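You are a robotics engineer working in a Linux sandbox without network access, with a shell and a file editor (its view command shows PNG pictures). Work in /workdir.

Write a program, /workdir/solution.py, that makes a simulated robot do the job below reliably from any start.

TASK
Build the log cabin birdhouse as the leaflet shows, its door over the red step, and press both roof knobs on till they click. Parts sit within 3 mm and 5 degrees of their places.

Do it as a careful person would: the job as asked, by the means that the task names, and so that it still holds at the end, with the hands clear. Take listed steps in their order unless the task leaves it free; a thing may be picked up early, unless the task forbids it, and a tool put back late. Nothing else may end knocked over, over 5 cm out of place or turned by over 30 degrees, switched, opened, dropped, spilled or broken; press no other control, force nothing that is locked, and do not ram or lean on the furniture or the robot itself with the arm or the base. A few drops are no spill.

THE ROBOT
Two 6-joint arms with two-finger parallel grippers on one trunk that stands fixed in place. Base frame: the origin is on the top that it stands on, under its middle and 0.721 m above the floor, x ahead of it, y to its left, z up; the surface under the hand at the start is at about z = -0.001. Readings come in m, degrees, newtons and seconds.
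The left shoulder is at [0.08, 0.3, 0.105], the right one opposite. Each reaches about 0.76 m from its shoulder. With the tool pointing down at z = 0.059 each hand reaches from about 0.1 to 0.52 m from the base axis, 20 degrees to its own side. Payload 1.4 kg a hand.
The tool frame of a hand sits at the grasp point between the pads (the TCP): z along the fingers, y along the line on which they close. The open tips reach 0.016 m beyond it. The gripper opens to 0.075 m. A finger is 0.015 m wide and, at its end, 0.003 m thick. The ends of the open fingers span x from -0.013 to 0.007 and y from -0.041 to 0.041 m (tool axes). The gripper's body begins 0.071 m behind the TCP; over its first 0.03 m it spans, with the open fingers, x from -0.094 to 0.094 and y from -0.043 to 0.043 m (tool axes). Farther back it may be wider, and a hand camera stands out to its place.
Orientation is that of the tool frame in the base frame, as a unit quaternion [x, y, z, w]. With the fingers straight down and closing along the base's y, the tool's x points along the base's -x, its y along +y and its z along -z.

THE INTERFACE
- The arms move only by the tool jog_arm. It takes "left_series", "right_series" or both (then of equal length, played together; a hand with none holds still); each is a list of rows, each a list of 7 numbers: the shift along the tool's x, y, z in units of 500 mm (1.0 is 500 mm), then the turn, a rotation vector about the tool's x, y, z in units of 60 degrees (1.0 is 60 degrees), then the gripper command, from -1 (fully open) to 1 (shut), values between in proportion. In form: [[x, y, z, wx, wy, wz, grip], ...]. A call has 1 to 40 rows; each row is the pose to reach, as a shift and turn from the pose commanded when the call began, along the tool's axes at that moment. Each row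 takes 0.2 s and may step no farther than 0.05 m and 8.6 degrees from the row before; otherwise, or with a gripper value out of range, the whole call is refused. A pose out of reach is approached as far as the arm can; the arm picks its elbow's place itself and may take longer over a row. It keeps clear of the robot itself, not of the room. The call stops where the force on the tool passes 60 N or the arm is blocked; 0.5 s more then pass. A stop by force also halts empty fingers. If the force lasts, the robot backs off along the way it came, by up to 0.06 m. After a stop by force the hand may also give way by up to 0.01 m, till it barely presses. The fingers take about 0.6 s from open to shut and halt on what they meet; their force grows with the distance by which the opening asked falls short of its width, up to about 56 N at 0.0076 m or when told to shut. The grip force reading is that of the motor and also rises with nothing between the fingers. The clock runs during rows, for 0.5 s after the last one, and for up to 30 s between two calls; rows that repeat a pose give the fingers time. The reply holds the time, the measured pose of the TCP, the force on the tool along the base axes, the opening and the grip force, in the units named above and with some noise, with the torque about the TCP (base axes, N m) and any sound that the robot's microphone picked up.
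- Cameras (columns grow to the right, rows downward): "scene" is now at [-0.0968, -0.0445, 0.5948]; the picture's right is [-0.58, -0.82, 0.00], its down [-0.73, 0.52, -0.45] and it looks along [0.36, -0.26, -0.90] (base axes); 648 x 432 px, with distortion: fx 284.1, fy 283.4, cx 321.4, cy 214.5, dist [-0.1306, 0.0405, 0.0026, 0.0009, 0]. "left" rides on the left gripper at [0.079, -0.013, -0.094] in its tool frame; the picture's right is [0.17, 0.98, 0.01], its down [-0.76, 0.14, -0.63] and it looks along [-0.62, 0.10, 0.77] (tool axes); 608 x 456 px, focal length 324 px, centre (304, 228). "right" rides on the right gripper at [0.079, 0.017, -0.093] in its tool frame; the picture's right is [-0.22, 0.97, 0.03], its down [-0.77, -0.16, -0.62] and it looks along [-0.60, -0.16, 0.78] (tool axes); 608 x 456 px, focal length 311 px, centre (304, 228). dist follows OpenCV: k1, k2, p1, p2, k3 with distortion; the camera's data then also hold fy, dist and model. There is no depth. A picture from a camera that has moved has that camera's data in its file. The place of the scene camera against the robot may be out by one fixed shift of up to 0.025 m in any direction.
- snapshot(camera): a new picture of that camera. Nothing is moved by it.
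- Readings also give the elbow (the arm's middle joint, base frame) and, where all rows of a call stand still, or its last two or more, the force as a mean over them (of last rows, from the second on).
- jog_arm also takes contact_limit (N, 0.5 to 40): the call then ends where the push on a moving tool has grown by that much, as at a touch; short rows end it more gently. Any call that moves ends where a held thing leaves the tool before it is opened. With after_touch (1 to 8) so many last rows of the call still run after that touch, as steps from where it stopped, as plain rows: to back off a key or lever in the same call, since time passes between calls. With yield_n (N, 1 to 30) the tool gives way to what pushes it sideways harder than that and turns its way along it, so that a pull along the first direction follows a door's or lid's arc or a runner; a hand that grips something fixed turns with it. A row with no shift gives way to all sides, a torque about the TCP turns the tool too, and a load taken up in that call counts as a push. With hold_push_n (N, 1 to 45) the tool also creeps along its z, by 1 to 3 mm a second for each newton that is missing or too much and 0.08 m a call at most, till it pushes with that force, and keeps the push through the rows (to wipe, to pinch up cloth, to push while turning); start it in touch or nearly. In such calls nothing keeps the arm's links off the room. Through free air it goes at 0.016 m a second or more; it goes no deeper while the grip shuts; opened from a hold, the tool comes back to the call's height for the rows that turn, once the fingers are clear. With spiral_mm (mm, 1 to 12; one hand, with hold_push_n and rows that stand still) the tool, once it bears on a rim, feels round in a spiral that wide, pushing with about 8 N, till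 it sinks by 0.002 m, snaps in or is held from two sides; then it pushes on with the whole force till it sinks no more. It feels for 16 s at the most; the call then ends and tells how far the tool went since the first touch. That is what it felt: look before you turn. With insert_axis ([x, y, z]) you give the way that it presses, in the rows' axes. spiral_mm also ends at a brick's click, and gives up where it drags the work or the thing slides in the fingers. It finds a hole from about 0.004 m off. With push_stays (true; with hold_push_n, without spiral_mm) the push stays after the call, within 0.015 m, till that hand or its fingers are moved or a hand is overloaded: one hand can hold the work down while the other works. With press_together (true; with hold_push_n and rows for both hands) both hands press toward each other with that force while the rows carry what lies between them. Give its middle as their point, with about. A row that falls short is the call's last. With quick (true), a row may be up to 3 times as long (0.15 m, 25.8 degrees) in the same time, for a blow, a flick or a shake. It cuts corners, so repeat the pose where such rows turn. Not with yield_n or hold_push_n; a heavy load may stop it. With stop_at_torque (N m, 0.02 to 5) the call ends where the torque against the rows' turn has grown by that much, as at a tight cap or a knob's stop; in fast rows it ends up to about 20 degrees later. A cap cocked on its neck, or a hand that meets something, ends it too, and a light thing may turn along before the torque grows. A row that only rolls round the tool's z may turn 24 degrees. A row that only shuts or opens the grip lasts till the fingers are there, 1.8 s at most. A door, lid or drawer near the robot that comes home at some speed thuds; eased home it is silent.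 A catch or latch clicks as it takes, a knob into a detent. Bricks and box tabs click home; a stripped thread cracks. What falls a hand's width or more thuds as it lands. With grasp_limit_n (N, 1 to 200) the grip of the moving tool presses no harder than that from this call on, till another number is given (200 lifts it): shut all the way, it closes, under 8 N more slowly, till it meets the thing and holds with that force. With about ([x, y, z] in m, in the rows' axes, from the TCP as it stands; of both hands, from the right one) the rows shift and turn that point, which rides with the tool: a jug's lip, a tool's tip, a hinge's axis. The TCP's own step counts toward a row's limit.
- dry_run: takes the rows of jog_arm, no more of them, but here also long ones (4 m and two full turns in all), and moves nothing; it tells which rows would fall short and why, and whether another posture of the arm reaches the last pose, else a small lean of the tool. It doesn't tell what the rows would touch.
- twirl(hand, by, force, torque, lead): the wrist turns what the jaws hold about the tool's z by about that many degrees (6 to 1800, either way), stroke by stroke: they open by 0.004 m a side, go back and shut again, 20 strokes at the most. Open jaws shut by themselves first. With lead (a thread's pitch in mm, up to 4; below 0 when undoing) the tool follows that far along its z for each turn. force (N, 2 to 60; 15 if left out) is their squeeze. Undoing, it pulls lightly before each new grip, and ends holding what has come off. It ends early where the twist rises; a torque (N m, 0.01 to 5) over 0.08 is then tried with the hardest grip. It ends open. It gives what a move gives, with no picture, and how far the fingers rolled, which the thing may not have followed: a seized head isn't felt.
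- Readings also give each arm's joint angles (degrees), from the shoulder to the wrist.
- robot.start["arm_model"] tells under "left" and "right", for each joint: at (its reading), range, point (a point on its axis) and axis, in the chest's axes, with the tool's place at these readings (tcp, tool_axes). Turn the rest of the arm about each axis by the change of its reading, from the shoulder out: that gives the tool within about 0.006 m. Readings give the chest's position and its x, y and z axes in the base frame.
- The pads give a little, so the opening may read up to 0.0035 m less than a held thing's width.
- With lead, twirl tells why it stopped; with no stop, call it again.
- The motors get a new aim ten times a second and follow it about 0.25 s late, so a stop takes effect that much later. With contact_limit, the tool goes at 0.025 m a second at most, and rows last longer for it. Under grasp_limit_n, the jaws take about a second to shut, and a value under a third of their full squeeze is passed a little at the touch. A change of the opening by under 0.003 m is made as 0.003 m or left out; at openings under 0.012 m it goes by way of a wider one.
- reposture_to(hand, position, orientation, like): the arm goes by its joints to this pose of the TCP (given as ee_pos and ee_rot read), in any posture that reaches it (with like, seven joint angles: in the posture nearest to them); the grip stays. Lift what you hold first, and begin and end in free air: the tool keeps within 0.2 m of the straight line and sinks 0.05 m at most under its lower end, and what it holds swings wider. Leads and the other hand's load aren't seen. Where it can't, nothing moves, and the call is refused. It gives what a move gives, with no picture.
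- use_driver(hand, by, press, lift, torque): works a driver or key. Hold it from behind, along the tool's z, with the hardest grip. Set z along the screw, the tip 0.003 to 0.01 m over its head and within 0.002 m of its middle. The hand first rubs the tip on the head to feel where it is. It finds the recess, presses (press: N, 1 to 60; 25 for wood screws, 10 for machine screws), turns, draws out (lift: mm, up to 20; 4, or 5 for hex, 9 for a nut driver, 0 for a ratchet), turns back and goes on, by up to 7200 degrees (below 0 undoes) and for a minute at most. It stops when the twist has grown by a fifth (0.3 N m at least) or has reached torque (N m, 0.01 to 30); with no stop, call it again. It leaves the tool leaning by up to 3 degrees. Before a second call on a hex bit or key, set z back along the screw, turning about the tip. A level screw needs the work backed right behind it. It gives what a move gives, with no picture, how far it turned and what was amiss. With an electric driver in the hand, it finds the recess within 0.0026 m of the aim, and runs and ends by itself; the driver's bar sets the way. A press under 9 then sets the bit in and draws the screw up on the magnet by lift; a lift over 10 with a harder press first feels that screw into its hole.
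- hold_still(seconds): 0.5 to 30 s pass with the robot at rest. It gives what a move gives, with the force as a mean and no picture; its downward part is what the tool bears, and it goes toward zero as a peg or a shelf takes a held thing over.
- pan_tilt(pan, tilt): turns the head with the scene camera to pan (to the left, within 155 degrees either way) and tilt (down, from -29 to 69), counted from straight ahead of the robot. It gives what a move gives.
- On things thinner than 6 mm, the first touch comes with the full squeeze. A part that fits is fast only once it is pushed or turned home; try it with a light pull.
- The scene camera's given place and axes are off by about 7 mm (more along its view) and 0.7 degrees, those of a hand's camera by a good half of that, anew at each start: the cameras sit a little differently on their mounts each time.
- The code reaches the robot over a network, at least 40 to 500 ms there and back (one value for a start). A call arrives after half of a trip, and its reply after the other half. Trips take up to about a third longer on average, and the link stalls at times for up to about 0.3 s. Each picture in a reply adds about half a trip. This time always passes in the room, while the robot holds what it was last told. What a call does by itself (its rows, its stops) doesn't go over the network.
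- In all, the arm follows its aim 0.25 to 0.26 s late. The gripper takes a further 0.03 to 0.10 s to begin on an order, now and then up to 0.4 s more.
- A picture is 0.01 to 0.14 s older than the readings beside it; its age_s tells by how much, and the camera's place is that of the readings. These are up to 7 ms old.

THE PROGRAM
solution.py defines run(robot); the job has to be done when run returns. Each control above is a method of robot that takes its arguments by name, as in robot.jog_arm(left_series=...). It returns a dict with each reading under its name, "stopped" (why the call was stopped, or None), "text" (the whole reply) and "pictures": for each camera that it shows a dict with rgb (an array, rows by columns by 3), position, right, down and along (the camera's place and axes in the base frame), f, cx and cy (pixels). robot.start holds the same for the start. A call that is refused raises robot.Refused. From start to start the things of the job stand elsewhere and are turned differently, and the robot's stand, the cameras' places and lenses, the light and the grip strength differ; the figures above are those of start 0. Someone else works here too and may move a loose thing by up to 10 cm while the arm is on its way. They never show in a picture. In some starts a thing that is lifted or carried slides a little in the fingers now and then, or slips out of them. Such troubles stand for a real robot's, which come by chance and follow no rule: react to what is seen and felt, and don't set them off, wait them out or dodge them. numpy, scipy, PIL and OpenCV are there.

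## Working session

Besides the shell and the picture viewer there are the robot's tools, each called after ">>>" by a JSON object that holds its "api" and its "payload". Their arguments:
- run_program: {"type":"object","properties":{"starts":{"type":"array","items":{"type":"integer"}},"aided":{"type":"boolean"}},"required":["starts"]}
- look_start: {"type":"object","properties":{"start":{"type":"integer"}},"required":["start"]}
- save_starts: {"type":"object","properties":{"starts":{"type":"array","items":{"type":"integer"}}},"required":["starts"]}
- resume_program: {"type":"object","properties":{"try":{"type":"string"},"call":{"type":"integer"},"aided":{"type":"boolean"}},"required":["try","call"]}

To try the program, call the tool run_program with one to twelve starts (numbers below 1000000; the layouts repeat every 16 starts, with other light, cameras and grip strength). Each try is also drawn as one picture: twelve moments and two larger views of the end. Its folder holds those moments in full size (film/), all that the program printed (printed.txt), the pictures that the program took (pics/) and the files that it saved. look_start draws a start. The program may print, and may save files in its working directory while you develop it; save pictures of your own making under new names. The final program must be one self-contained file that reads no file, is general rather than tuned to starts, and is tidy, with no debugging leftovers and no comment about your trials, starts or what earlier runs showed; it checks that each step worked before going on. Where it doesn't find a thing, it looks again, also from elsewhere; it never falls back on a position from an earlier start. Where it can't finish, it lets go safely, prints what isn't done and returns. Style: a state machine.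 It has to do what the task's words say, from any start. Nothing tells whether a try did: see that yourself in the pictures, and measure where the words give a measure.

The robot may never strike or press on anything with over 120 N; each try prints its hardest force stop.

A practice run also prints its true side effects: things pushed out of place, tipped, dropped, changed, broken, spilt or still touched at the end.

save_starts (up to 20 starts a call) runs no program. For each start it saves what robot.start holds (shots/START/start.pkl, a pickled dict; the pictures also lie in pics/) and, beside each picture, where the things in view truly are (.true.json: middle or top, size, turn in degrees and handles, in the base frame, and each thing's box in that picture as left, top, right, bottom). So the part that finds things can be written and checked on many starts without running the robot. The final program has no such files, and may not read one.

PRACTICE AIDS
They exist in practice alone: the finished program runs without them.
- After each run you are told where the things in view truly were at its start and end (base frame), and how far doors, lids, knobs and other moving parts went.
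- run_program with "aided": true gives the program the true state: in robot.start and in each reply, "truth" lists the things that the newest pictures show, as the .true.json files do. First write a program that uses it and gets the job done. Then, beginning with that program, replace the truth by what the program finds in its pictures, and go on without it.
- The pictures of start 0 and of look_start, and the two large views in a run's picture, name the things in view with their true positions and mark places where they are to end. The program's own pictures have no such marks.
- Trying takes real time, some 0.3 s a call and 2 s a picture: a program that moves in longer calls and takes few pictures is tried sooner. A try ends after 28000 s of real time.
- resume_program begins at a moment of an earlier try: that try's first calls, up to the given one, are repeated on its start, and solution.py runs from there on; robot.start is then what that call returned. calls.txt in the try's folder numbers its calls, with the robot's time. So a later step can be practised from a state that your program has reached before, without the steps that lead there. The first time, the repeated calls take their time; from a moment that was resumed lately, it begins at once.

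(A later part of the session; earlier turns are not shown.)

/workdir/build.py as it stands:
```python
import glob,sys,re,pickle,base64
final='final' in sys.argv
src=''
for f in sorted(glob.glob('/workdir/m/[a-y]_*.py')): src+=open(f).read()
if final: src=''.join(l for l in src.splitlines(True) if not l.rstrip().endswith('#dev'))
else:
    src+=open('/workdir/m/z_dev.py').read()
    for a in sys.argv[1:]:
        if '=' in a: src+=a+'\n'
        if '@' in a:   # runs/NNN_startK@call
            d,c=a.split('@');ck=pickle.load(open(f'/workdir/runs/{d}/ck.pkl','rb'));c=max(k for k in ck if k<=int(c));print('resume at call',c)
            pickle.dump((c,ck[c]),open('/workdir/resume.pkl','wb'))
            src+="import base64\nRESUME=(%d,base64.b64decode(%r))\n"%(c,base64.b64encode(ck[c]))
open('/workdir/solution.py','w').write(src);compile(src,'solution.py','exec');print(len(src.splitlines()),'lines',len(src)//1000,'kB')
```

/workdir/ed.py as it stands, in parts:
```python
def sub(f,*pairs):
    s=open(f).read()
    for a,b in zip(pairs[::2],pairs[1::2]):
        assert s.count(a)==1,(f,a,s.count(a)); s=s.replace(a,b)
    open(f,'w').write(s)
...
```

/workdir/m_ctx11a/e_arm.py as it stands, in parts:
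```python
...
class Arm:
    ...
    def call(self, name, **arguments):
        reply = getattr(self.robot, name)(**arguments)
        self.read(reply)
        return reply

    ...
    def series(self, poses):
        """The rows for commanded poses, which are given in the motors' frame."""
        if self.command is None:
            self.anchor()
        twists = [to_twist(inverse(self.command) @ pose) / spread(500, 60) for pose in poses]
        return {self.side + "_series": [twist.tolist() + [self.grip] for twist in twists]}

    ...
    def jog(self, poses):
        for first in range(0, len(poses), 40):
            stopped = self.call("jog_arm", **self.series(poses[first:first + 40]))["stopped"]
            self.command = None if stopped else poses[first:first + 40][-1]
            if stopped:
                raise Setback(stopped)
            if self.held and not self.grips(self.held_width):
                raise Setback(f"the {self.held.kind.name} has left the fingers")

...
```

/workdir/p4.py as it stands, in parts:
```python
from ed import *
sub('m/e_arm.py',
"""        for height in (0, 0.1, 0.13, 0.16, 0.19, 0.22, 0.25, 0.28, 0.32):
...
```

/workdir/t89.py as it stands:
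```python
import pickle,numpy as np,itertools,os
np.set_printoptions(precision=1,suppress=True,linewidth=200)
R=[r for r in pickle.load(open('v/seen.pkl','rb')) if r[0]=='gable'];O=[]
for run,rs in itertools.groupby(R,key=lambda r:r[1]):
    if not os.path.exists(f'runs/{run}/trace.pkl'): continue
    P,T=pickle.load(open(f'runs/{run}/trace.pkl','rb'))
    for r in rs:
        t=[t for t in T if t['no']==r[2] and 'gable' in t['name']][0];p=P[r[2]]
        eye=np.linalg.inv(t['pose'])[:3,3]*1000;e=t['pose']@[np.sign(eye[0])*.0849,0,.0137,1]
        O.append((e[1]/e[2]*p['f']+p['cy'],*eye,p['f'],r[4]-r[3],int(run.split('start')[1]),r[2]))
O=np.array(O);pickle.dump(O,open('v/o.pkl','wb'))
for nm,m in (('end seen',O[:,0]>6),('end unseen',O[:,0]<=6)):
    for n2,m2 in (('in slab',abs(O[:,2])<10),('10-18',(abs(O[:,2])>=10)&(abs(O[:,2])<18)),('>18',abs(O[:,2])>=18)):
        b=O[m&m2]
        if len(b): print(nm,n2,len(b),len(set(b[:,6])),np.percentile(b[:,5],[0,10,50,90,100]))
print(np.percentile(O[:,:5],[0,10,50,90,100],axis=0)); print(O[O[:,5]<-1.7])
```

```bash
cd /workdir && python - <<'EOF'
from ed import *
sub('m/e_arm.py','''            stopped = self.call("jog_arm", **self.series(poses[first:first + 40]))["stopped"]
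''','''            reply = self.call("jog_arm", **self.series(poses[first:first + 40]))
            stopped = reply["stopped"] or ("hand out of reach" in reply["text"] and "a pose is out of reach")
''')
EOF
grep -h "SAID" runs/0[12]*/dbg.txt runs/033*/dbg.txt | grep -i "reach\|short" | sed 's/[0-9.]\+/N/g' | cut -c1-200 | sort | uniq -c | sort -rn | head -8;  grep -l "hand out of reach" runs/0[123]*/dbg.txt | head -20; cat runs/029_start135/printed.txt
```

```text
    119    SAID right hand would fall short: row N (row N: joint N at its end (N is at the shoulder); short by N m and N degrees; another posture of the arm reaches the last pose) []
     10    SAID right hand out of reach, approached as far as the arm can: row N (row N: the arm would meet the robot's body; short by N m and N degrees) []
      9    SAID right hand would fall short: row N, N, N, N (row N: joint N at its end (N is at the shoulder); short by N m and N degrees; another posture of the arm reaches the last pose) []
      7    SAID right hand would fall short: row N, N, N, N, N (row N: joint N at its end (N is at the shoulder); short by N m and N degrees; another posture of the arm reaches the last pose) []
      3    SAID right hand would fall short: row N, N, N, N, N, N (row N: joint N at its end (N is at the shoulder); short by N m and N degrees; another posture of the arm reaches the last pose) []
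      3    SAID right hand would fall short: row N, N, N (row N: joint N at its end (N is at the shoulder); short by N m and N degrees; another posture of the arm reaches the last pose) []
      3    SAID right hand would fall short: row N (row N: joint N, N at its end (N is at the shoulder); short by N m and N degrees; another posture of the arm reaches the last pose) []
      2    SAID right hand would fall short: row N, N, N, N, N, N, N (row N: the arm would meet the robot's body; short by N m and N degrees; another posture of the arm reaches the last pose) []
runs/013_start0/dbg.txt
runs/015_start45/dbg.txt
runs/019_start64/dbg.txt
runs/019_start74/dbg.txt
runs/033_start143/dbg.txt
grasp: the arm fell short
press: stopped in row 5 (right hand): the force on the tool passed its limit at 60 N (the readings are from after the stop); the commanded pose is now the measured one
The birdhouse is built and both knobs have clicked.
```

```bash
cd /workdir && python build.py
```

```text
2655 lines 133 kB
```

>>> {"api": "run_program", "payload": {"starts": [146,136,131,126,141,133,147,148,149,150,151,152], "aided": true}}

```text
start 146: the program ran to its end; ended at 950 s after 719 calls; force stops 0; side effects: none; picture: runs/034_start146/film.png
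truly, at the start (base frame, m): birdhouse floor middle [0.359, -0.253, 0.01], turned 97.0 degrees; long log middle [0.328, -0.7, 0.013], turned -173.0 degrees; long log middle [0.312, -0.652, 0.013], turned -2.0 degrees; short log middle [0.396, -0.081, 0.013], turned -14.0 degrees; short log middle [0.397, -0.04, 0.013], turned -9.0 degrees; long log middle [0.315, -0.605, 0.013], turned 5.0 degrees; long log middle [0.33, -0.554, 0.013], turned -1.0 degrees; short log middle [0.41, 0.005, 0.013], turned -14.0 degrees; short log middle [0.393, 0.054, 0.013], turned -8.0 degrees; long log middle [0.312, -0.508, 0.013], turned 176.0 degrees; long log middle [0.323, -0.452, 0.013], turned -10.0 degrees; short log middle [0.414, 0.105, 0.013], turned 5.0 degrees; short log middle [0.425, 0.143, 0.013], turned 1.0 degrees; door gable middle [0.267, -0.013, 0.051], turned -93.0 degrees; plain gable middle [0.204, -0.003, 0.051], turned -86.0 degrees; birdhouse roof middle [0.053, -0.622, 0.039], turned 172.0 degrees
truly, at the end (base frame, m): birdhouse floor middle [0.359, -0.253, 0.01], turned 97.0 degrees; long log middle [0.3, -0.261, 0.062], turned 96.0 degrees; long log middle [0.3, -0.262, 0.043], turned 96.0 degrees; short log middle [0.338, -0.198, 0.033], turned 7.0 degrees; short log middle [0.351, -0.314, 0.033], turned 7.0 degrees; short log middle [0.351, -0.313, 0.053], turned 7.0 degrees; short log middle [0.338, -0.198, 0.053], turned 7.0 degrees; long log middle [0.299, -0.261, 0.023], turned -83.0 degrees; long log middle [0.389, -0.25, 0.023], turned 97.0 degrees; short log middle [0.351, -0.313, 0.072], turned 7.0 degrees; short log middle [0.338, -0.197, 0.072], turned 7.0 degrees; plain gable middle [0.3, -0.26, 0.12], turned -84.0 degrees;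 birdhouse roof middle [0.344, -0.255, 0.118], turned -83.0 degrees; roof knob middle [0.3, -0.26, 0.167], turned -115.0 degrees; roof knob middle [0.389, -0.25, 0.167], turned 155.0 degrees; roof tray middle [0.238, -0.576, 0.003], turned 89.0 degrees
grasp: the arm fell short
The birdhouse is built and both knobs have clicked.
final 17 worst long log 4 [-1.7, -1.3, 0.5] 
placed 17 pictures 124 real 1313 cpu 140 sim 948.8

start 136: the program ran to its end; ended at 978 s after 697 calls; force stops 0; side effects: none; picture: runs/034_start136/film.png
truly, at the start (base frame, m): birdhouse floor middle [0.259, -0.23, 0.007], turned 97.0 degrees; long log middle [0.423, -0.656, 0.009], turned -156.0 degrees; long log middle [0.404, -0.616, 0.009], turned 24.0 degrees; short log middle [0.332, -0.032, 0.009], turned 0.0 degrees; short log middle [0.3, 0.004, 0.009], turned 180.0 degrees; long log middle [0.39, -0.57, 0.009], turned 14.0 degrees; long log middle [0.38, -0.527, 0.009], turned 12.0 degrees; short log middle [0.323, 0.059, 0.009], turned 1.0 degrees; short log middle [0.313, 0.098, 0.009], turned 7.0 degrees; long log middle [0.369, -0.469, 0.009], turned -166.0 degrees; long log middle [0.347, -0.426, 0.009], turned 6.0 degrees; short log middle [0.291, 0.147, 0.009], turned 5.0 degrees; short log middle [0.284, 0.185, 0.009], turned 4.0 degrees; door gable middle [0.123, -0.003, 0.048], turned -82.0 degrees; plain gable middle [0.2, -0.004, 0.048], turned -79.0 degrees; birdhouse roof middle [0.118, -0.613, 0.036], turned 151.0 degrees
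truly, at the end (base frame, m): birdhouse floor middle [0.259, -0.23, 0.007], turned 97.0 degrees; long log middle [0.198, -0.237, 0.059], turned 97.0 degrees; short log middle [0.25, -0.289, 0.029], turned 7.0 degrees; short log middle [0.236, -0.174, 0.049], turned -173.0 degrees; long log middle [0.198, -0.237, 0.039], turned 97.0 degrees; long log middle [0.288, -0.226, 0.039], turned 97.0 degrees; short log middle [0.236, -0.174, 0.029], turned 7.0 degrees; short log middle [0.25, -0.289, 0.049], turned 7.0 degrees; long log middle [0.198, -0.237, 0.02], turned -83.0 degrees; long log middle [0.288, -0.226, 0.02], turned 97.0 degrees; short log middle [0.25, -0.288, 0.069], turned -173.0 degrees; short log middle [0.236, -0.173, 0.069], turned -173.0 degrees; plain gable middle [0.199, -0.236, 0.117], turned -83.0 degrees; birdhouse roof middle [0.243, -0.231, 0.115], turned -83.0 degrees; roof knob middle [0.288, -0.225, 0.164], turned -10.0 degrees; roof knob middle [0.199, -0.236, 0.164], turned 176.0 degrees
carry: a pose is out of reach
The birdhouse is built and both knobs have clicked.
final 17 worst plain gable [1.4, -0.7, -0.5] 
placed 17 pictures 129 real 1367 cpu 184 sim 976.8

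start 131: the program ran to its end; ended at 972 s after 742 calls; force stops 0; side effects: none; picture: runs/034_start131/film.png
truly, at the start (base frame, m): birdhouse floor middle [0.334, -0.283, 0.012], turned 83.0 degrees; long log middle [0.355, -0.756, 0.015], turned -8.0 degrees; long log middle [0.359, -0.704, 0.015], turned -3.0 degrees; short log middle [0.433, -0.134, 0.015], turned -7.0 degrees; short log middle [0.437, -0.072, 0.015], turned -3.0 degrees; long log middle [0.373, -0.638, 0.015], turned -13.0 degrees; long log middle [0.373, -0.602, 0.015], turned 168.0 degrees; short log middle [0.448, -0.021, 0.015], turned 3.0 degrees; short log middle [0.444, 0.021, 0.015], turned -1.0 degrees; long log middle [0.386, -0.551, 0.015], turned -13.0 degrees; long log middle [0.375, -0.511, 0.015], turned -11.0 degrees; short log middle [0.428, 0.07, 0.015], turned 8.0 degrees; short log middle [0.426, 0.133, 0.015], turned -1.0 degrees; door gable middle [0.322, -0.062, 0.053], turned -107.0 degrees; plain gable middle [0.242, -0.059, 0.053], turned -89.0 degrees; birdhouse roof middle [0.173, -0.679, 0.042], turned 81.0 degrees
truly, at the end (base frame, m): birdhouse floor middle [0.335, -0.283, 0.012], turned 83.0 degrees; long log middle [0.275, -0.275, 0.065], turned 83.0 degrees; short log middle [0.312, -0.339, 0.035], turned -7.0 degrees; short log middle [0.312, -0.338, 0.055], turned -8.0 degrees; long log middle [0.275, -0.275, 0.045], turned 83.0 degrees; short log middle [0.327, -0.224, 0.035], turned -7.0 degrees; short log middle [0.327, -0.223, 0.055], turned -8.0 degrees; long log middle [0.274, -0.275, 0.025], turned 83.0 degrees; short log middle [0.312, -0.339, 0.075], turned -8.0 degrees; short log middle [0.327, -0.224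, 0.075], turned -8.0 degrees; plain gable middle [0.274, -0.275, 0.122], turned -98.0 degrees; birdhouse roof middle [0.319, -0.281, 0.12], turned 82.0 degrees; roof knob middle [0.275, -0.275, 0.17], turned -59.0 degrees; roof knob middle [0.364, -0.287, 0.17], turned 161.0 degrees; roof tray middle [0.287, -0.609, 0.006], turned 79.0 degrees; birdhouse leaflet middle [-0.14, -0.302, 0.132], turned 85.0 degrees
The birdhouse is built and both knobs have clicked.
final 17 worst short log 2 [-0.4, -0.9, 0.5] 
placed 17 pictures 127 real 1364 cpu 136 sim 970.4

start 126: the program ran to its end; ended at 1143 s after 715 calls; force stops 0; side effects: none; picture: runs/034_start126/film.png
truly, at the start (base frame, m): birdhouse floor middle [0.329, -0.191, 0.004], turned 115.0 degrees; long log middle [0.542, -0.583, 0.007], turned 19.0 degrees; long log middle [0.521, -0.537, 0.007], turned 18.0 degrees; short log middle [0.407, 0.005, 0.007], turned 18.0 degrees; short log middle [0.391, 0.036, 0.007], turned 18.0 degrees; long log middle [0.506, -0.491, 0.007], turned -153.0 degrees; long log middle [0.49, -0.444, 0.007], turned 17.0 degrees; short log middle [0.37, 0.094, 0.007], turned 19.0 degrees; short log middle [0.363, 0.131, 0.007], turned 14.0 degrees; long log middle [0.479, -0.407, 0.007], turned 15.0 degrees; long log middle [0.449, -0.359, 0.007], turned 23.0 degrees; short log middle [0.322, 0.175, 0.007], turned 19.0 degrees; short log middle [0.337, 0.216, 0.007], turned 16.0 degrees; door gable middle [0.194, 0.013, 0.045], turned 102.0 degrees; plain gable middle [0.261, 0.038, 0.045], turned -75.0 degrees; birdhouse roof middle [0.324, -0.51, 0.036], turned -67.0 degrees
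truly, at the end (base frame, m): birdhouse floor middle [0.329, -0.191, 0.004], turned 115.0 degrees; long log middle [0.275, -0.217, 0.056], turned -65.0 degrees; short log middle [0.34, -0.25, 0.027], turned 25.0 degrees; short log middle [0.291, -0.145, 0.027], turned 25.0 degrees; long log middle [0.275, -0.217, 0.037], turned 115.0 degrees; long log middle [0.356, -0.178, 0.037], turned -65.0 degrees; short log middle [0.292, -0.145, 0.046], turned 25.0 degrees; short log middle [0.34, -0.251, 0.046], turned 25.0 degrees; long log middle [0.356, -0.179, 0.017], turned -65.0 degrees; long log middle [0.274, -0.217, 0.017], turned -65.0 degrees; short log middle [0.34, -0.251, 0.066], turned 25.0 degrees; short log middle [0.292, -0.146, 0.066], turned 25.0 degrees; plain gable middle [0.275, -0.218, 0.114], turned 115.0 degrees; birdhouse roof middle [0.315, -0.199, 0.112], turned -65.0 degrees; roof knob middle [0.356, -0.18, 0.161], turned 143.0 degrees; roof knob middle [0.275, -0.218, 0.161], turned 2.0 degrees
The birdhouse is built and both knobs have clicked.
final 17 worst short log 6 [-1.6, -1.5, -0.5] 
placed 17 pictures 128 real 1546 cpu 183 sim 1140.8

start 141: the program ran to its end; ended at 1021 s after 812 calls; force stops 0; side effects: none; picture: runs/034_start141/film.png
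truly, at the start (base frame, m): birdhouse floor middle [0.398, -0.323, 0.009], turned -12.0 degrees; long log middle [0.271, -0.775, 0.012], turned -13.0 degrees; long log middle [0.275, -0.738, 0.012], turned -13.0 degrees; short log middle [0.483, -0.179, 0.012], turned -2.0 degrees; short log middle [0.482, -0.125, 0.012], turned -8.0 degrees; long log middle [0.303, -0.689, 0.012], turned 158.0 degrees; long log middle [0.314, -0.643, 0.012], turned 160.0 degrees; short log middle [0.47, -0.083, 0.012], turned -9.0 degrees; short log middle [0.5, -0.036, 0.012], turned -4.0 degrees; long log middle [0.324, -0.602, 0.012], turned -25.0 degrees; long log middle [0.332, -0.551, 0.012], turned -33.0 degrees; short log middle [0.502, 0.028, 0.012], turned 159.0 degrees; short log middle [0.522, 0.075, 0.012], turned -11.0 degrees; door gable middle [0.361, -0.069, 0.05], turned -105.0 degrees; plain gable middle [0.286, -0.072, 0.05], turned -98.0 degrees; birdhouse roof middle [0.054, -0.628, 0.039], turned -25.0 degrees
truly, at the end (base frame, m): birdhouse floor middle [0.398, -0.323, 0.009], turned -12.0 degrees; short log middle [0.344, -0.296, 0.032], turned 78.0 degrees; short log middle [0.458, -0.319, 0.032], turned 78.0 degrees; long log middle [0.41, -0.263, 0.042], turned 168.0 degrees; long log middle [0.392, -0.351, 0.042], turned 168.0 degrees; short log middle [0.345, -0.296, 0.072], turned 79.0 degrees; long log middle [0.411, -0.264, 0.022], turned -12.0 degrees; long log middle [0.392, -0.352, 0.022], turned -12.0 degrees; short log middle [0.459, -0.32, 0.072], turned 79.0 degrees; short log middle [0.459, -0.319, 0.052], turned 78.0 degrees; door gable middle [0.393, -0.353, 0.12], turned 168.0 degrees; birdhouse roof middle [0.401, -0.309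, 0.117], turned 169.0 degrees; roof knob middle [0.41, -0.264, 0.167], turned 2.0 degrees; roof knob middle [0.393, -0.353, 0.167], turned 39.0 degrees; roof tray middle [0.217, -0.632, 0.003], turned 74.0 degrees
seat: the short log doesn't go in
approach: the arm fell short
The birdhouse is built and both knobs have clicked.
final 17 worst door gable [1.3, -1.4, 0.5] 
placed 17 pictures 135 real 1475 cpu 174 sim 1020.1

start 133: the program ran to its end; ended at 940 s after 740 calls; force stops 0; side effects: none; picture: runs/034_start133/film.png
truly, at the start (base frame, m): birdhouse floor middle [0.357, -0.211, 0.009], turned 89.0 degrees; long log middle [0.448, -0.628, 0.012], turned 11.0 degrees; long log middle [0.442, -0.565, 0.012], turned 7.0 degrees; short log middle [0.408, -0.021, 0.012], turned 6.0 degrees; short log middle [0.397, 0.027, 0.012], turned -3.0 degrees; long log middle [0.428, -0.523, 0.012], turned 12.0 degrees; long log middle [0.419, -0.475, 0.012], turned 19.0 degrees; short log middle [0.394, 0.069, 0.012], turned -3.0 degrees; short log middle [0.396, 0.125, 0.012], turned 6.0 degrees; long log middle [0.395, -0.434, 0.012], turned 20.0 degrees; long log middle [0.388, -0.382, 0.012], turned -166.0 degrees; short log middle [0.402, 0.175, 0.012], turned 7.0 degrees; short log middle [0.406, 0.224, 0.012], turned -177.0 degrees; door gable middle [0.292, 0.062, 0.05], turned -97.0 degrees; plain gable middle [0.223, 0.049, 0.05], turned -99.0 degrees; birdhouse roof middle [0.256, -0.612, 0.039], turned 98.0 degrees
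truly, at the end (base frame, m): birdhouse floor middle [0.357, -0.211, 0.009], turned 89.0 degrees; long log middle [0.296, -0.211, 0.062], turned 89.0 degrees; long log middle [0.386, -0.211, 0.042], turned 89.0 degrees; short log middle [0.34, -0.269, 0.032], turned -1.0 degrees; short log middle [0.342, -0.153, 0.032], turned -1.0 degrees; long log middle [0.296, -0.211, 0.042], turned 89.0 degrees; short log middle [0.34, -0.269, 0.052], turned -1.0 degrees; short log middle [0.342, -0.153, 0.052], turned -1.0 degrees; long log middle [0.296, -0.21, 0.022], turned 89.0 degrees; long log middle [0.386, -0.212, 0.022], turned -91.0 degrees; short log middle [0.342, -0.154, 0.072], turned -1.0 degrees; short log middle [0.34, -0.27, 0.072], turned 179.0 degrees; plain gable middle [0.295, -0.211, 0.12], turned -91.0 degrees; birdhouse roof middle [0.34, -0.212, 0.117], turned 89.0 degrees; roof knob middle [0.295, -0.211, 0.167], turned -156.0 degrees; roof knob middle [0.386, -0.212, 0.167], turned -46.0 degrees
The birdhouse is built and both knobs have clicked.
final 17 worst roof [-1.3, 1.0, 0.0] 
placed 17 pictures 121 real 1283 cpu 142 sim 938.5

start 147: the program ran to its end; ended at 1190 s after 699 calls; force stops 0; side effects: none; picture: runs/034_start147/film.png
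truly, at the start (base frame, m): birdhouse floor middle [0.334, -0.283, 0.012], turned 83.0 degrees; long log middle [0.355, -0.756, 0.015], turned -8.0 degrees; long log middle [0.359, -0.704, 0.015], turned -3.0 degrees; short log middle [0.433, -0.134, 0.015], turned -7.0 degrees; short log middle [0.437, -0.072, 0.015], turned -3.0 degrees; long log middle [0.373, -0.638, 0.015], turned -13.0 degrees; long log middle [0.373, -0.602, 0.015], turned 168.0 degrees; short log middle [0.448, -0.021, 0.015], turned 3.0 degrees; short log middle [0.444, 0.021, 0.015], turned -1.0 degrees; long log middle [0.386, -0.551, 0.015], turned -13.0 degrees; long log middle [0.375, -0.511, 0.015], turned -11.0 degrees; short log middle [0.428, 0.07, 0.015], turned 8.0 degrees; short log middle [0.426, 0.133, 0.015], turned -1.0 degrees; door gable middle [0.322, -0.062, 0.053], turned -107.0 degrees; plain gable middle [0.242, -0.059, 0.053], turned -89.0 degrees; birdhouse roof middle [0.173, -0.679, 0.042], turned 81.0 degrees
truly, at the end (base frame, m): birdhouse floor middle [0.334, -0.283, 0.012], turned 83.0 degrees; long log middle [0.274, -0.275, 0.065], turned 82.0 degrees; short log middle [0.312, -0.339, 0.035], turned -8.0 degrees; short log middle [0.311, -0.338, 0.055], turned -8.0 degrees; long log middle [0.275, -0.275, 0.045], turned 82.0 degrees; short log middle [0.327, -0.223, 0.035], turned -8.0 degrees; short log middle [0.327, -0.224, 0.055], turned -8.0 degrees; long log middle [0.274, -0.275, 0.025], turned 83.0 degrees; short log middle [0.311, -0.338, 0.075], turned -7.0 degrees; short log middle [0.326, -0.223, 0.075], turned -8.0 degrees; plain gable middle [0.274, -0.275, 0.122], turned -98.0 degrees; birdhouse roof middle [0.318, -0.281, 0.12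], turned 83.0 degrees; roof knob middle [0.274, -0.275, 0.17], turned -59.0 degrees; roof knob middle [0.364, -0.286, 0.17], turned 159.0 degrees; roof tray middle [0.287, -0.609, 0.006], turned 79.0 degrees; birdhouse leaflet middle [-0.14, -0.302, 0.132], turned 85.0 degrees
The birdhouse is built and both knobs have clicked.
final 17 worst short log 4 [-0.3, -1.9, 0.5] 
placed 17 pictures 119 real 1471 cpu 141 sim 1187.5

start 148: the program ran to its end; ended at 915 s after 679 calls; force stops 0; side effects: none; picture: runs/034_start148/film.png
truly, at the start (base frame, m): birdhouse floor middle [0.25, -0.458, 0.009], turned -29.0 degrees; long log middle [0.059, -0.859, 0.012], turned -28.0 degrees; long log middle [0.096, -0.808, 0.012], turned -29.0 degrees; short log middle [0.382, -0.352, 0.012], turned -37.0 degrees; short log middle [0.419, -0.318, 0.012], turned -31.0 degrees; long log middle [0.12, -0.765, 0.012], turned -28.0 degrees; long log middle [0.126, -0.717, 0.012], turned -19.0 degrees; short log middle [0.429, -0.26, 0.012], turned -46.0 degrees; short log middle [0.471, -0.224, 0.012], turned -30.0 degrees; long log middle [0.146, -0.664, 0.012], turned -23.0 degrees; long log middle [0.192, -0.628, 0.012], turned -26.0 degrees; short log middle [0.509, -0.195, 0.012], turned -27.0 degrees; short log middle [0.524, -0.14, 0.012], turned -34.0 degrees; door gable middle [0.324, -0.208, 0.05], turned -140.0 degrees; plain gable middle [0.262, -0.174, 0.05], turned 48.0 degrees; birdhouse roof middle [-0.115, -0.617, 0.038], turned -19.0 degrees
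truly, at the end (base frame, m): birdhouse floor middle [0.25, -0.458, 0.009], turned -29.0 degrees; short log middle [0.208, -0.416, 0.032], turned -119.0 degrees; short log middle [0.309, -0.473, 0.032], turned -119.0 degrees; long log middle [0.28, -0.405, 0.042], turned -29.0 degrees; short log middle [0.309, -0.473, 0.052], turned -119.0 degrees; short log middle [0.208, -0.417, 0.052], turned -119.0 degrees; long log middle [0.28, -0.405, 0.022], turned -29.0 degrees; short log middle [0.308, -0.473, 0.071], turned -119.0 degrees; birdhouse roof middle [0.257, -0.444, 0.117], turned 151.0 degrees; roof knob middle [0.236, -0.484, 0.166], turned -34.0 degrees; roof knob middle [0.279, -0.406, 0.166], turned -6.0 degrees; roof tray middle [0.052, -0.699, 0.002], turned 61.0 degrees; gable tray middle [0.388, -0.205, 0.002], turned 54.0 degrees
The birdhouse is built and both knobs have clicked.
final 16 worst plain gable [0.2, -1.5, -0.5] 
placed 17 pictures 120 real 1293 cpu 153 sim 913.6

start 149: the program ran to its end; ended at 1432 s after 759 calls; force stops 0; side effects: none; picture: runs/034_start149/film.png
truly, at the start (base frame, m): birdhouse floor middle [0.357, -0.211, 0.009], turned 89.0 degrees; long log middle [0.448, -0.628, 0.012], turned 11.0 degrees; long log middle [0.442, -0.565, 0.012], turned 7.0 degrees; short log middle [0.408, -0.021, 0.012], turned 6.0 degrees; short log middle [0.397, 0.027, 0.012], turned -3.0 degrees; long log middle [0.428, -0.523, 0.012], turned 12.0 degrees; long log middle [0.419, -0.475, 0.012], turned 19.0 degrees; short log middle [0.394, 0.069, 0.012], turned -3.0 degrees; short log middle [0.396, 0.125, 0.012], turned 6.0 degrees; long log middle [0.395, -0.434, 0.012], turned 20.0 degrees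; long log middle [0.388, -0.382, 0.012], turned -166.0 degrees; short log middle [0.402, 0.175, 0.012], turned 7.0 degrees; short log middle [0.406, 0.224, 0.012], turned -177.0 degrees; door gable middle [0.292, 0.062, 0.05], turned -97.0 degrees; plain gable middle [0.223, 0.049, 0.05], turned -99.0 degrees; birdhouse roof middle [0.256, -0.611, 0.039], turned 98.0 degrees
truly, at the end (base frame, m): birdhouse floor middle [0.357, -0.211, 0.009], turned 89.0 degrees; long log middle [0.296, -0.213, 0.062], turned 89.0 degrees; long log middle [0.387, -0.213, 0.042], turned 89.0 degrees; short log middle [0.341, -0.27, 0.032], turned -1.0 degrees; short log middle [0.343, -0.154, 0.032], turned -1.0 degrees; long log middle [0.297, -0.212, 0.042], turned 89.0 degrees; long log middle [0.386, -0.213, 0.062], turned 89.0 degrees; short log middle [0.342, -0.155, 0.072], turned 0.0 degrees; short log middle [0.34, -0.271, 0.052], turned -1.0 degrees; long log middle [0.296, -0.211, 0.022], turned 89.0 degrees; long log middle [0.386, -0.212, 0.022], turned -91.0 degrees; short log middle [0.34, -0.271, 0.072], turned 0.0 degrees; short log middle [0.342, -0.154, 0.052], turned -180.0 degrees; door gable middle [0.386, -0.212, 0.12], turned -91.0 degrees; plain gable middle [0.319, -0.093, 0.017], turned -145.0 degrees; birdhouse roof middle [0.256, -0.611, 0.039], turned 98.0 degrees
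carry: the short log can't be set down as it is held
carry: the short log can't be set down as it is held
seat: the long log doesn't go in
grasp: the fingers missed the long log
grasp: the fingers missed the long log
carry: stopped in row 9 (right hand): the held thing left the tool; the commanded pose is now the measured one
choose: no gable can be reached
choose: no gable can be reached
choose: no gable can be reached
choose: no gable can be reached
choose: no gable can be reached
Not done: plain gable, roof, knob 1, knob 2, pressing the knobs home
final 13 worst long log 6 [-3.1, -0.0, 0.5] 
placed 13 pictures 130 real 1802 cpu 361 sim 1429.2

start 150: the program ran to its end; ended at 1091 s after 712 calls; force stops 0; side effects: none; picture: runs/034_start150/film.png
truly, at the start (base frame, m): birdhouse floor middle [0.272, -0.216, 0.011], turned 105.0 degrees; long log middle [0.384, -0.647, 0.014], turned -8.0 degrees; long log middle [0.395, -0.595, 0.014], turned -2.0 degrees; short log middle [0.358, -0.046, 0.014], turned 6.0 degrees; short log middle [0.355, 0.006, 0.014], turned 179.0 degrees; long log middle [0.384, -0.555, 0.014], turned -3.0 degrees; long log middle [0.396, -0.519, 0.014], turned -5.0 degrees; short log middle [0.372, 0.062, 0.014], turned 12.0 degrees; short log middle [0.355, 0.12, 0.014], turned 2.0 degrees; long log middle [0.405, -0.471, 0.014], turned 1.0 degrees; long log middle [0.378, -0.427, 0.014], turned 3.0 degrees; short log middle [0.354, 0.158, 0.014], turned 5.0 degrees; short log middle [0.334, 0.196, 0.014], turned 0.0 degrees; door gable middle [0.176, 0.009, 0.052], turned -92.0 degrees; plain gable middle [0.25, 0.026, 0.052], turned -86.0 degrees; birdhouse roof middle [0.13, -0.547, 0.04],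 turned -35.0 degrees
truly, at the end (base frame, m): birdhouse floor middle [0.273, -0.216, 0.011], turned 105.0 degrees; long log middle [0.214, -0.232, 0.063], turned 104.0 degrees; short log middle [0.272, -0.276, 0.034], turned 14.0 degrees; short log middle [0.244, -0.164, 0.034], turned -166.0 degrees; long log middle [0.214, -0.231, 0.044], turned 104.0 degrees; short log middle [0.271, -0.276, 0.054], turned 14.0 degrees; short log middle [0.243, -0.164, 0.054], turned 14.0 degrees; long log middle [0.214, -0.231, 0.024], turned 104.0 degrees; short log middle [0.243, -0.163, 0.073], turned 15.0 degrees; short log middle [0.271, -0.276, 0.073], turned 15.0 degrees; plain gable middle [0.214, -0.231, 0.121], turned -76.0 degrees; birdhouse roof middle [0.256, -0.22, 0.119], turned 104.0 degrees; roof knob middle [0.214, -0.231, 0.169], turned 4.0 degrees; roof knob middle [0.301, -0.208, 0.169], turned -94.0 degrees; roof tray middle [0.305, -0.531, 0.004], turned 88.0 degrees
The birdhouse is built and both knobs have clicked.
final 17 worst short log 3 [0.6, 1.5, 0.5] 
placed 17 pictures 121 real 1370 cpu 134 sim 1089.1

start 151: the program ran to its end; ended at 1009 s after 705 calls; force stops 0; side effects: none; picture: runs/034_start151/film.png
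truly, at the start (base frame, m): birdhouse floor middle [0.268, -0.261, 0.007], turned 174.0 degrees; long log middle [0.314, -0.706, 0.01], turned -179.0 degrees; long log middle [0.313, -0.657, 0.01], turned 2.0 degrees; short log middle [0.408, -0.088, 0.01], turned -3.0 degrees; short log middle [0.41, -0.039, 0.01], turned -2.0 degrees; long log middle [0.311, -0.608, 0.01], turned 3.0 degrees; long log middle [0.295, -0.55, 0.01], turned 14.0 degrees; short log middle [0.423, 0.016, 0.01], turned 18.0 degrees; short log middle [0.403, 0.062, 0.01], turned -176.0 degrees; long log middle [0.3, -0.496, 0.01], turned 2.0 degrees; long log middle [0.307, -0.462, 0.01], turned 3.0 degrees; short log middle [0.412, 0.104, 0.01], turned -2.0 degrees; short log middle [0.423, 0.153, 0.01], turned 1.0 degrees; door gable middle [0.27, 0.004, 0.048], turned -85.0 degrees; plain gable middle [0.209, -0.008, 0.048], turned -92.0 degrees; birdhouse roof middle [0.065, -0.56, 0.036], turned 159.0 degrees
truly, at the end (base frame, m): birdhouse floor middle [0.268, -0.261, 0.007], turned 174.0 degrees; long log middle [0.262, -0.322, 0.039], turned -6.0 degrees; short log middle [0.324, -0.283, 0.03], turned 84.0 degrees; short log middle [0.209, -0.27, 0.03], turned 84.0 degrees; long log middle [0.271, -0.232, 0.039], turned -6.0 degrees; short log middle [0.324, -0.284, 0.049], turned 84.0 degrees; short log middle [0.209, -0.271, 0.049], turned -96.0 degrees; long log middle [0.262, -0.321, 0.02], turned -6.0 degrees; long log middle [0.271, -0.232, 0.02], turned -6.0 degrees; short log middle [0.323, -0.284, 0.069], turned 84.0 degrees; short log middle [0.208, -0.271, 0.069], turned 84.0 degrees; birdhouse roof middle [0.266, -0.277, 0.115], turned -7.0 degrees; roof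 knob middle [0.261, -0.322, 0.164], turned -141.0 degrees; roof knob middle [0.271, -0.233, 0.164], turned -175.0 degrees; roof tray middle [0.219, -0.587, 0.0], turned 92.0 degrees; birdhouse leaflet middle [-0.165, -0.312, 0.126], turned 85.0 degrees
The birdhouse is built and both knobs have clicked.
final 17 worst short log 5 [0.9, 1.1, -0.5] 
placed 17 pictures 118 real 1364 cpu 145 sim 1007.0

start 152: the program ran to its end; ended at 970 s after 644 calls; force stops 0; side effects: none; picture: runs/034_start152/film.png
truly, at the start (base frame, m): birdhouse floor middle [0.259, -0.23, 0.007], turned 97.0 degrees; long log middle [0.423, -0.656, 0.009], turned -156.0 degrees; long log middle [0.404, -0.616, 0.009], turned 24.0 degrees; short log middle [0.332, -0.032, 0.009], turned 0.0 degrees; short log middle [0.3, 0.004, 0.009], turned 180.0 degrees; long log middle [0.39, -0.57, 0.009], turned 14.0 degrees; long log middle [0.38, -0.527, 0.009], turned 12.0 degrees; short log middle [0.323, 0.059, 0.009], turned 1.0 degrees; short log middle [0.313, 0.098, 0.009], turned 7.0 degrees; long log middle [0.369, -0.469, 0.009], turned -166.0 degrees; long log middle [0.347, -0.426, 0.009], turned 6.0 degrees; short log middle [0.291, 0.147, 0.009], turned 5.0 degrees; short log middle [0.284, 0.185, 0.009], turned 4.0 degrees; door gable middle [0.123, -0.003, 0.048], turned -82.0 degrees; plain gable middle [0.2, -0.004, 0.048], turned -79.0 degrees; birdhouse roof middle [0.118, -0.613, 0.036], turned 151.0 degrees
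truly, at the end (base frame, m): birdhouse floor middle [0.259, -0.23, 0.007], turned 97.0 degrees; long log middle [0.199, -0.237, 0.059], turned 97.0 degrees; short log middle [0.251, -0.289, 0.029], turned 7.0 degrees; short log middle [0.25, -0.289, 0.069], turned -173.0 degrees; long log middle [0.199, -0.237, 0.039], turned 97.0 degrees; long log middle [0.199, -0.237, 0.02], turned 97.0 degrees; short log middle [0.237, -0.174, 0.029], turned 7.0 degrees; short log middle [0.236, -0.174, 0.049], turned 7.0 degrees; short log middle [0.25, -0.29, 0.049], turned -173.0 degrees; short log middle [0.237, -0.174, 0.069], turned -173.0 degrees; plain gable middle [0.199, -0.237, 0.117], turned -83.0 degrees; birdhouse roof middle [0.242, -0.232, 0.114], turned -83.0 degrees; roof knob middle [0.288, -0.226, 0.164], turned -14.0 degrees; roof knob middle [0.199, -0.237, 0.164], turned 167.0 degrees; roof tray middle [0.301, -0.565, 0.0], turned 106.0 degrees
The birdhouse is built and both knobs have clicked.
final 17 worst roof [0.1, 1.1, -1.0] 
placed 17 pictures 116 real 1304 cpu 139 sim 967.8
```

```bash
cd /workdir && python t87.py '034_*' && python t89.py | head -5; grep -n "SETBACK\|surprise\|SAID" runs/034_start149/dbg.txt | cut -c1-200 | head -40
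```

```text
log seated 143 true 0.4 seen-true [-1.7 -0.8 -0.   0.6  1.4] felt-true [-2.  -1.  -0.2  0.4  2. ]
log high 24 true 4.7 seen-true [-1.  -0.8 -0.   0.7  0.8] felt-true [-1.5 -1.4 -0.8  0.3  0.4]
gable seated 23 true -0.1 seen-true [-1.2 -0.9 -0.   0.6  0.8] felt-true [-1.5 -1.2 -0.1  0.6  0.9]
gable high 2 true 3.9 seen-true [-0.8 -0.7 -0.4 -0.   0. ] felt-true [-0.8 -0.8 -0.6 -0.5 -0.5]
roof seated 11 true -0.2 seen-true [-1.5 -1.4 -0.2  0.4  0.4] felt-true [-0.9 -0.9 -0.2  0.   0.1]
knob seated 3 true 1.0 seen-true [-0.1  0.   0.9  1.7  1.8] felt-true [-0.2 -0.1  0.2  1.1  1.2]
('034_start131', 93) [3.9 4.  3.5 4.2]
('034_start131', 100) [3.9 3.1 3.1 3.8]
end seen 10-18 9 4 [-0.8 -0.4  0.1  0.5  0.6]
end seen >18 16 8 [-1.2 -0.6 -0.1  0.4  0.8]
[[ 26.2 103.8 -24.1 134.  322.7]
 [ 27.1 104.8 -22.7 135.4 330.3]
 [ 45.8 113.3 -19.  139.4 341.1]
561:!! SETBACK the short log can't be set down as it is held
564:!! SETBACK the short log can't be set down as it is held
742:!! SETBACK the long log doesn't go in
845:!! SETBACK the fingers missed the long log
868:!! SETBACK the fingers missed the long log
1156:   SAID stopped in row 9 (right hand): the held thing left the tool; the commanded pose is now the measured one []
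1157:!! SETBACK stopped in row 9 (right hand): the held thing left the tool; the commanded pose is now the measured one
1166:!! SETBACK no gable can be reached
1176:!! SETBACK no gable can be reached
1186:!! SETBACK no gable can be reached
1196:!! SETBACK no gable can be reached
1206:!! SETBACK no gable can be reached
```

View /workdir/runs/034_start149/film.png

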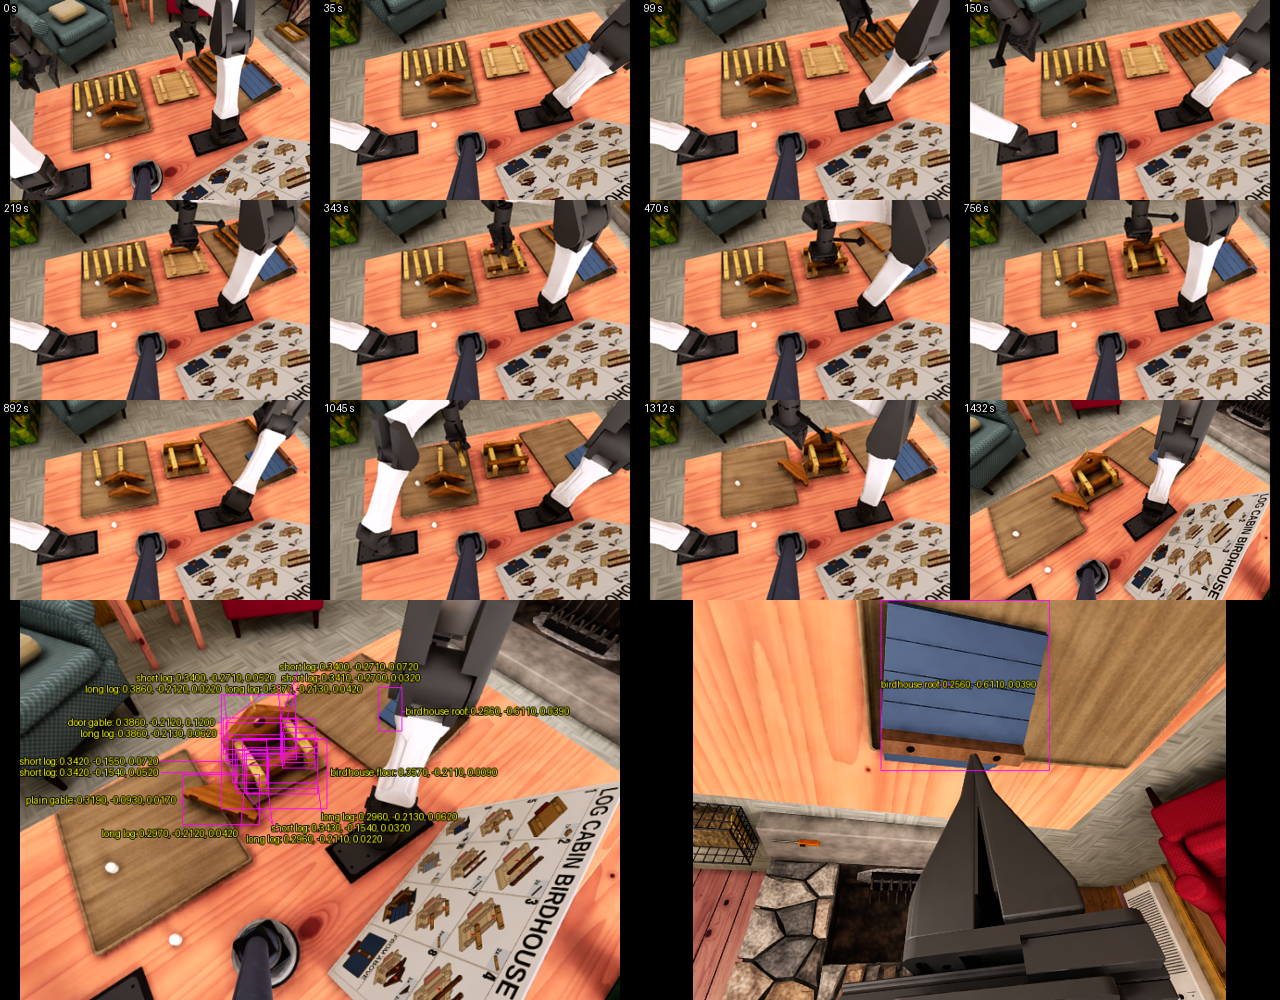

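```bash
cd /workdir && f=runs/034_start149/dbg.txt; (sed -n 545,561p $f | grep -v "settle\|fit\|rivals"; sed -n 828,880p $f | grep -v "fit\|rivals"; sed -n 1140,1166p $f | grep -v "settle\|rivals") | cut -c1-170; grep -h -A1 "== carry .* gable" runs/034*/dbg.txt | grep "fit" | sed 's/.*sc=/sc=/; s/ sd.*//' | paste - - | cut -c1-150
```

```text
   WALL [[0.1, -0.7], [0.8, -0.7], [0.6, -0.1]]
   TRUTH {'long log 3': [-0.5, -0.0, 0.5], 'long log 4': [-0.1, 0.0, 0.5], 'short log 3': [0.7, 1.0, 0.5]}
== choose short log 4 t=530 call 307
   plan left short log@398,219 3.77 180 [2.  0.  9.3] 0 Plan tool 1 att 0 [398.4 -26.6  15.9]
== approach short log 4 t=530 call 307
   moved [ 0.5 -0.5  0. ]
== grasp short log 4 t=543 call 313
   at pick [-0.6 -0.6 -3.3  0.3  0.1  0.3]
   width 0.0192
== carry short log 4 t=555 call 321
!! SETBACK the short log can't be set down as it is held
   FOUND long log@433,-632 0.67 z 7.1 lean 1
== choose long log 6 t=872 call 484
   plan right long log@433,-632 2.3 180 [39.1  0.   9.8] 7 Plan tool 6 att 0 False
== approach long log 6 t=872 call 484
   moved [ 0.2 -1.  -0.9]
== grasp long log 6 t=882 call 488
   late [-0.   0.7 -1.6  0.9 -0.   0.2] [-41.9  55.9  38.2  79.4  86.4 -50.2]
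     settle [-3.3  4.5 -9.7] [ 0.1  0.2 -0.3 -0.  -0.4  0.2]
     settle [ 0.8  0.9 -2.9] [ 0.1 -0.3 -1.9  0.6 -0.2  0.3]
     settle [-2.8  0.7  6. ] [ 0.1  0.   0.6 -1.   0.3  0.2]
     settle [-1.8  1.4  5.1] [ 0.1  0.7  1.  -1.7 -0.  -0. ]
     settle [-1.6  1.9  4.8] [ 0.1  1.6  0.2 -1.6 -0.8 -0.1]
   late [ 0.1 -0.4  1.8 -0.1  0.3  0.1] [-42.   55.7  43.6  72.9  86.1 -49.9]
   at pick [-7.2 -7.9 -4.4  1.7 -1.6  0. ]
   width 0.0252
!! SETBACK the fingers missed the long log
== recover long log 6 t=904 call 500
   late [-0.1  1.1 -2.8  1.8 -0.  -0.1] [-41.9  57.2  35.4  78.6  85.9 -50. ]
== choose long log 6 t=909 call 503
   plan right long log@433,-633 3.66 180 [ 4.1  0.  10.1] 14 Plan tool 14 att 0 False
== approach long log 6 t=909 call 503
   late [-0.3 -0.4 -1.6  1.2  0.1  0. ] [-42.1  54.   40.8  75.4  80.6 -49.9]
   moved [ 3.3 -7.   1. ]
== choose long log 6 t=915 call 508
   plan right long log@436,-640 4.18 180 [15.7  0.  10.1] 14 Plan tool 14 att 0 False
== approach long log 6 t=915 call 508
   moved [-0.2 -0.1  0.1]
== grasp long log 6 t=920 call 512
     settle [-0.2 -0.8 -4.1] [-0.1 -0.9 -0.6  0.  -0.3  0.1]
     settle [ 0.4 -1.2  1.4] [ 0.1 -0.2 -1.2  0.6 -0.  -0.1]
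     settle [-0.3 -0.  -0.4] [ 0.2  1.5 -2.   1.1 -0.2  0. ]
   at pick [ 0.4  0.   0.3 -0.2 -0.1 -0.2]
   width 0.0252
!! SETBACK the fingers missed the long log
== recover long log 6 t=935 call 519
== choose long log 6 t=938 call 521
   plan right long log@436,-640 5.64 180 [ 2. -3. 12.] 14 Plan tool 14 att 0 [ 381.3 -439.1   15.5]
== approach long log 6 t=938 call 521
   moved [ 0.5  0.7 -0. ]
== grasp long log 6 t=944 call 525
   late [ 0.  -1.3  2.5 -1.2  0.3 -0.1] [-33.9  59.4  32.8  75.4 101.4 -43. ]
     settle [ 0.1 -0.6 -3.3] [ 0.2 -1.3  0.  -0.1  0.3 -0. ]
     settle [ 0.3 -0.5  2.7] [-0.  -0.8  0.  -0.1 -0.3  0.3]
   at pick [-0.2 -1.2 -2.5  0.2 -0.2  0. ]
     fit 122 gable@374,-218 n=190 sc=0.84 m=0.63 [ 0.1  0.3  0.   0.  -0.1  0.1] sd [0.7 0.7 0.5 1.  0.3 0.5]
   WALL [[-1.3, 0.3], [-0.8, -0.3], [-0.9, 0.2]]
   TRUTH {'short log 5': [-1.3, 1.0, 0.5], 'short log 6': [-1.3, -0.0, 0.5], 'door gable': [-0.5, -0.0, 0.5]}
== choose plain gable t=1255 call 721
   plan right gable@213,45 0.7 180 [34.   0.  45.8] 0 Plan tool 0 att 0 False
== approach plain gable t=1255 call 721
     fit 123 gable@213,45 n=213 sc=0.80 m=0.71 [ 0.1 -0.2  0.8  0.  -0.4 -0.1] sd [1.  1.  0.8 0.3 0.3 0.3]
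     fit 123 knob@99,120 n=68 sc=0.81 m=0.74 [-0.   0.   0.7  0.   0.1 -0.1] sd [0.5 0.9 1.1 0.5 0.5 7. ]
     fit 123 knob@290,172 n=33 sc=0.79 m=0.67 [-0.2  0.1 -0.1  0.  -0.  -0. ] sd [0.3 0.5 0.8 0.5 0.5 5.3]
   moved [ 0. -0.  0.]
== grasp plain gable t=1262 call 725
   at pick [-0.6  0.1 -0.2 -0.  -0.1  0. ]
   width 0.0195
== carry plain gable t=1274 call 732
   SAID stopped in row 9 (right hand): the held thing left the tool; the commanded pose is now the measured one []
!! SETBACK stopped in row 9 (right hand): the held thing left the tool; the commanded pose is now the measured one
== recover plain gable t=1277 call 734
== find_fallen plain gable t=1280 call 736
   forget gable@299,-84
     fit 124 knob@290,172 n=67 sc=0.78 m=0.68 [-0.8  0.3  0.3  0.1  0.1  0.5] sd [1.6 1.  1.4 0.5 0.5 5.3]
     fallen gable [(83, 74, 43, 375, -217, 73, 1), (80, 56, 52, 281, -57, 23, 94), (80, 56, 52, 281, -57, 22, 94), (73, 59, 58, 533, -203, -12, 44)]
   FOUND gable@281,-57 0.52 z 22.9 lean 94
== choose plain gable t=1284 call 739
   forget gable@281,-57
!! SETBACK no gable can be reached
sc=0.82 m=0.75 [ 0.4 -0.5  0.9 -0.5  0.6  0.2]	sc=0.82 m=0.67 [0.1 0.1 2.1 0.2 1.  0.1]
sc=0.78 m=0.60 [ 1.2 -0.3 -1.6 -0.3 -1.9  0.5]	sc=0.78 m=0.64 [ 0.5 -0.   0.4 -0.3  0.2 -0.1]
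sc=0.82 m=0.72 [0.1 0.1 0.7 0.3 0.5 0.1]	sc=0.81 m=0.59 [-0.6 -0.2  1.2 -0.6  0.3 -0. ]
sc=0.79 m=0.68 [-0.8 -0.   1.1 -0.2  0.5 -0.2]	sc=0.81 m=0.68 [-0.3  0.3  0.4  0.  -0.3 -0.4]
sc=0.84 m=0.75 [-0.3 -0.2 -0.4 -0.3  0.3  0.2]	sc=0.85 m=0.79 [-0.6 -0.1 -0.4 -0.4  0.   0.2]
sc=0.83 m=0.65 [-0.7 -0.6  1.3 -0.5  0.8  0.5]	sc=0.82 m=0.65 [-1.  -0.7  1.1 -0.5  0.5  0.8]
sc=0.82 m=0.74 [-0.3  0.6  1.4  1.   0.8 -0.1]	sc=0.82 m=0.70 [-0.4 -0.   1.4  0.   0.4  0. ]
sc=0.84 m=0.77 [-0.8 -0.2  1.5 -0.1  0.5  0.1]	sc=0.84 m=0.76 [ 0.  -0.   1.1  0.2  0.4  0.1]
sc=0.80 m=0.68 [-1.   0.3  1.7 -0.   0.6 -0.4]	sc=0.80 m=0.65 [-0.8  0.3  0.2  0.3  0.7 -0.2]
sc=0.82 m=0.71 [-0.3  0.2  1.2  0.3  0.7  0. ]	sc=0.84 m=0.83 [ 0.6 -0.   1.5 -0.1  0.1 -0.1]
sc=0.84 m=0.80 [ 0.5 -0.2  0.9 -0.4 -0.1 -0. ]	sc=0.78 m=0.63 [-0.   0.  -0.1  0.   0.2 -0.2]
sc=0.79 m=0.66 [ 0.   0.   0.  -0.1 -0.3 -0.2]	
```

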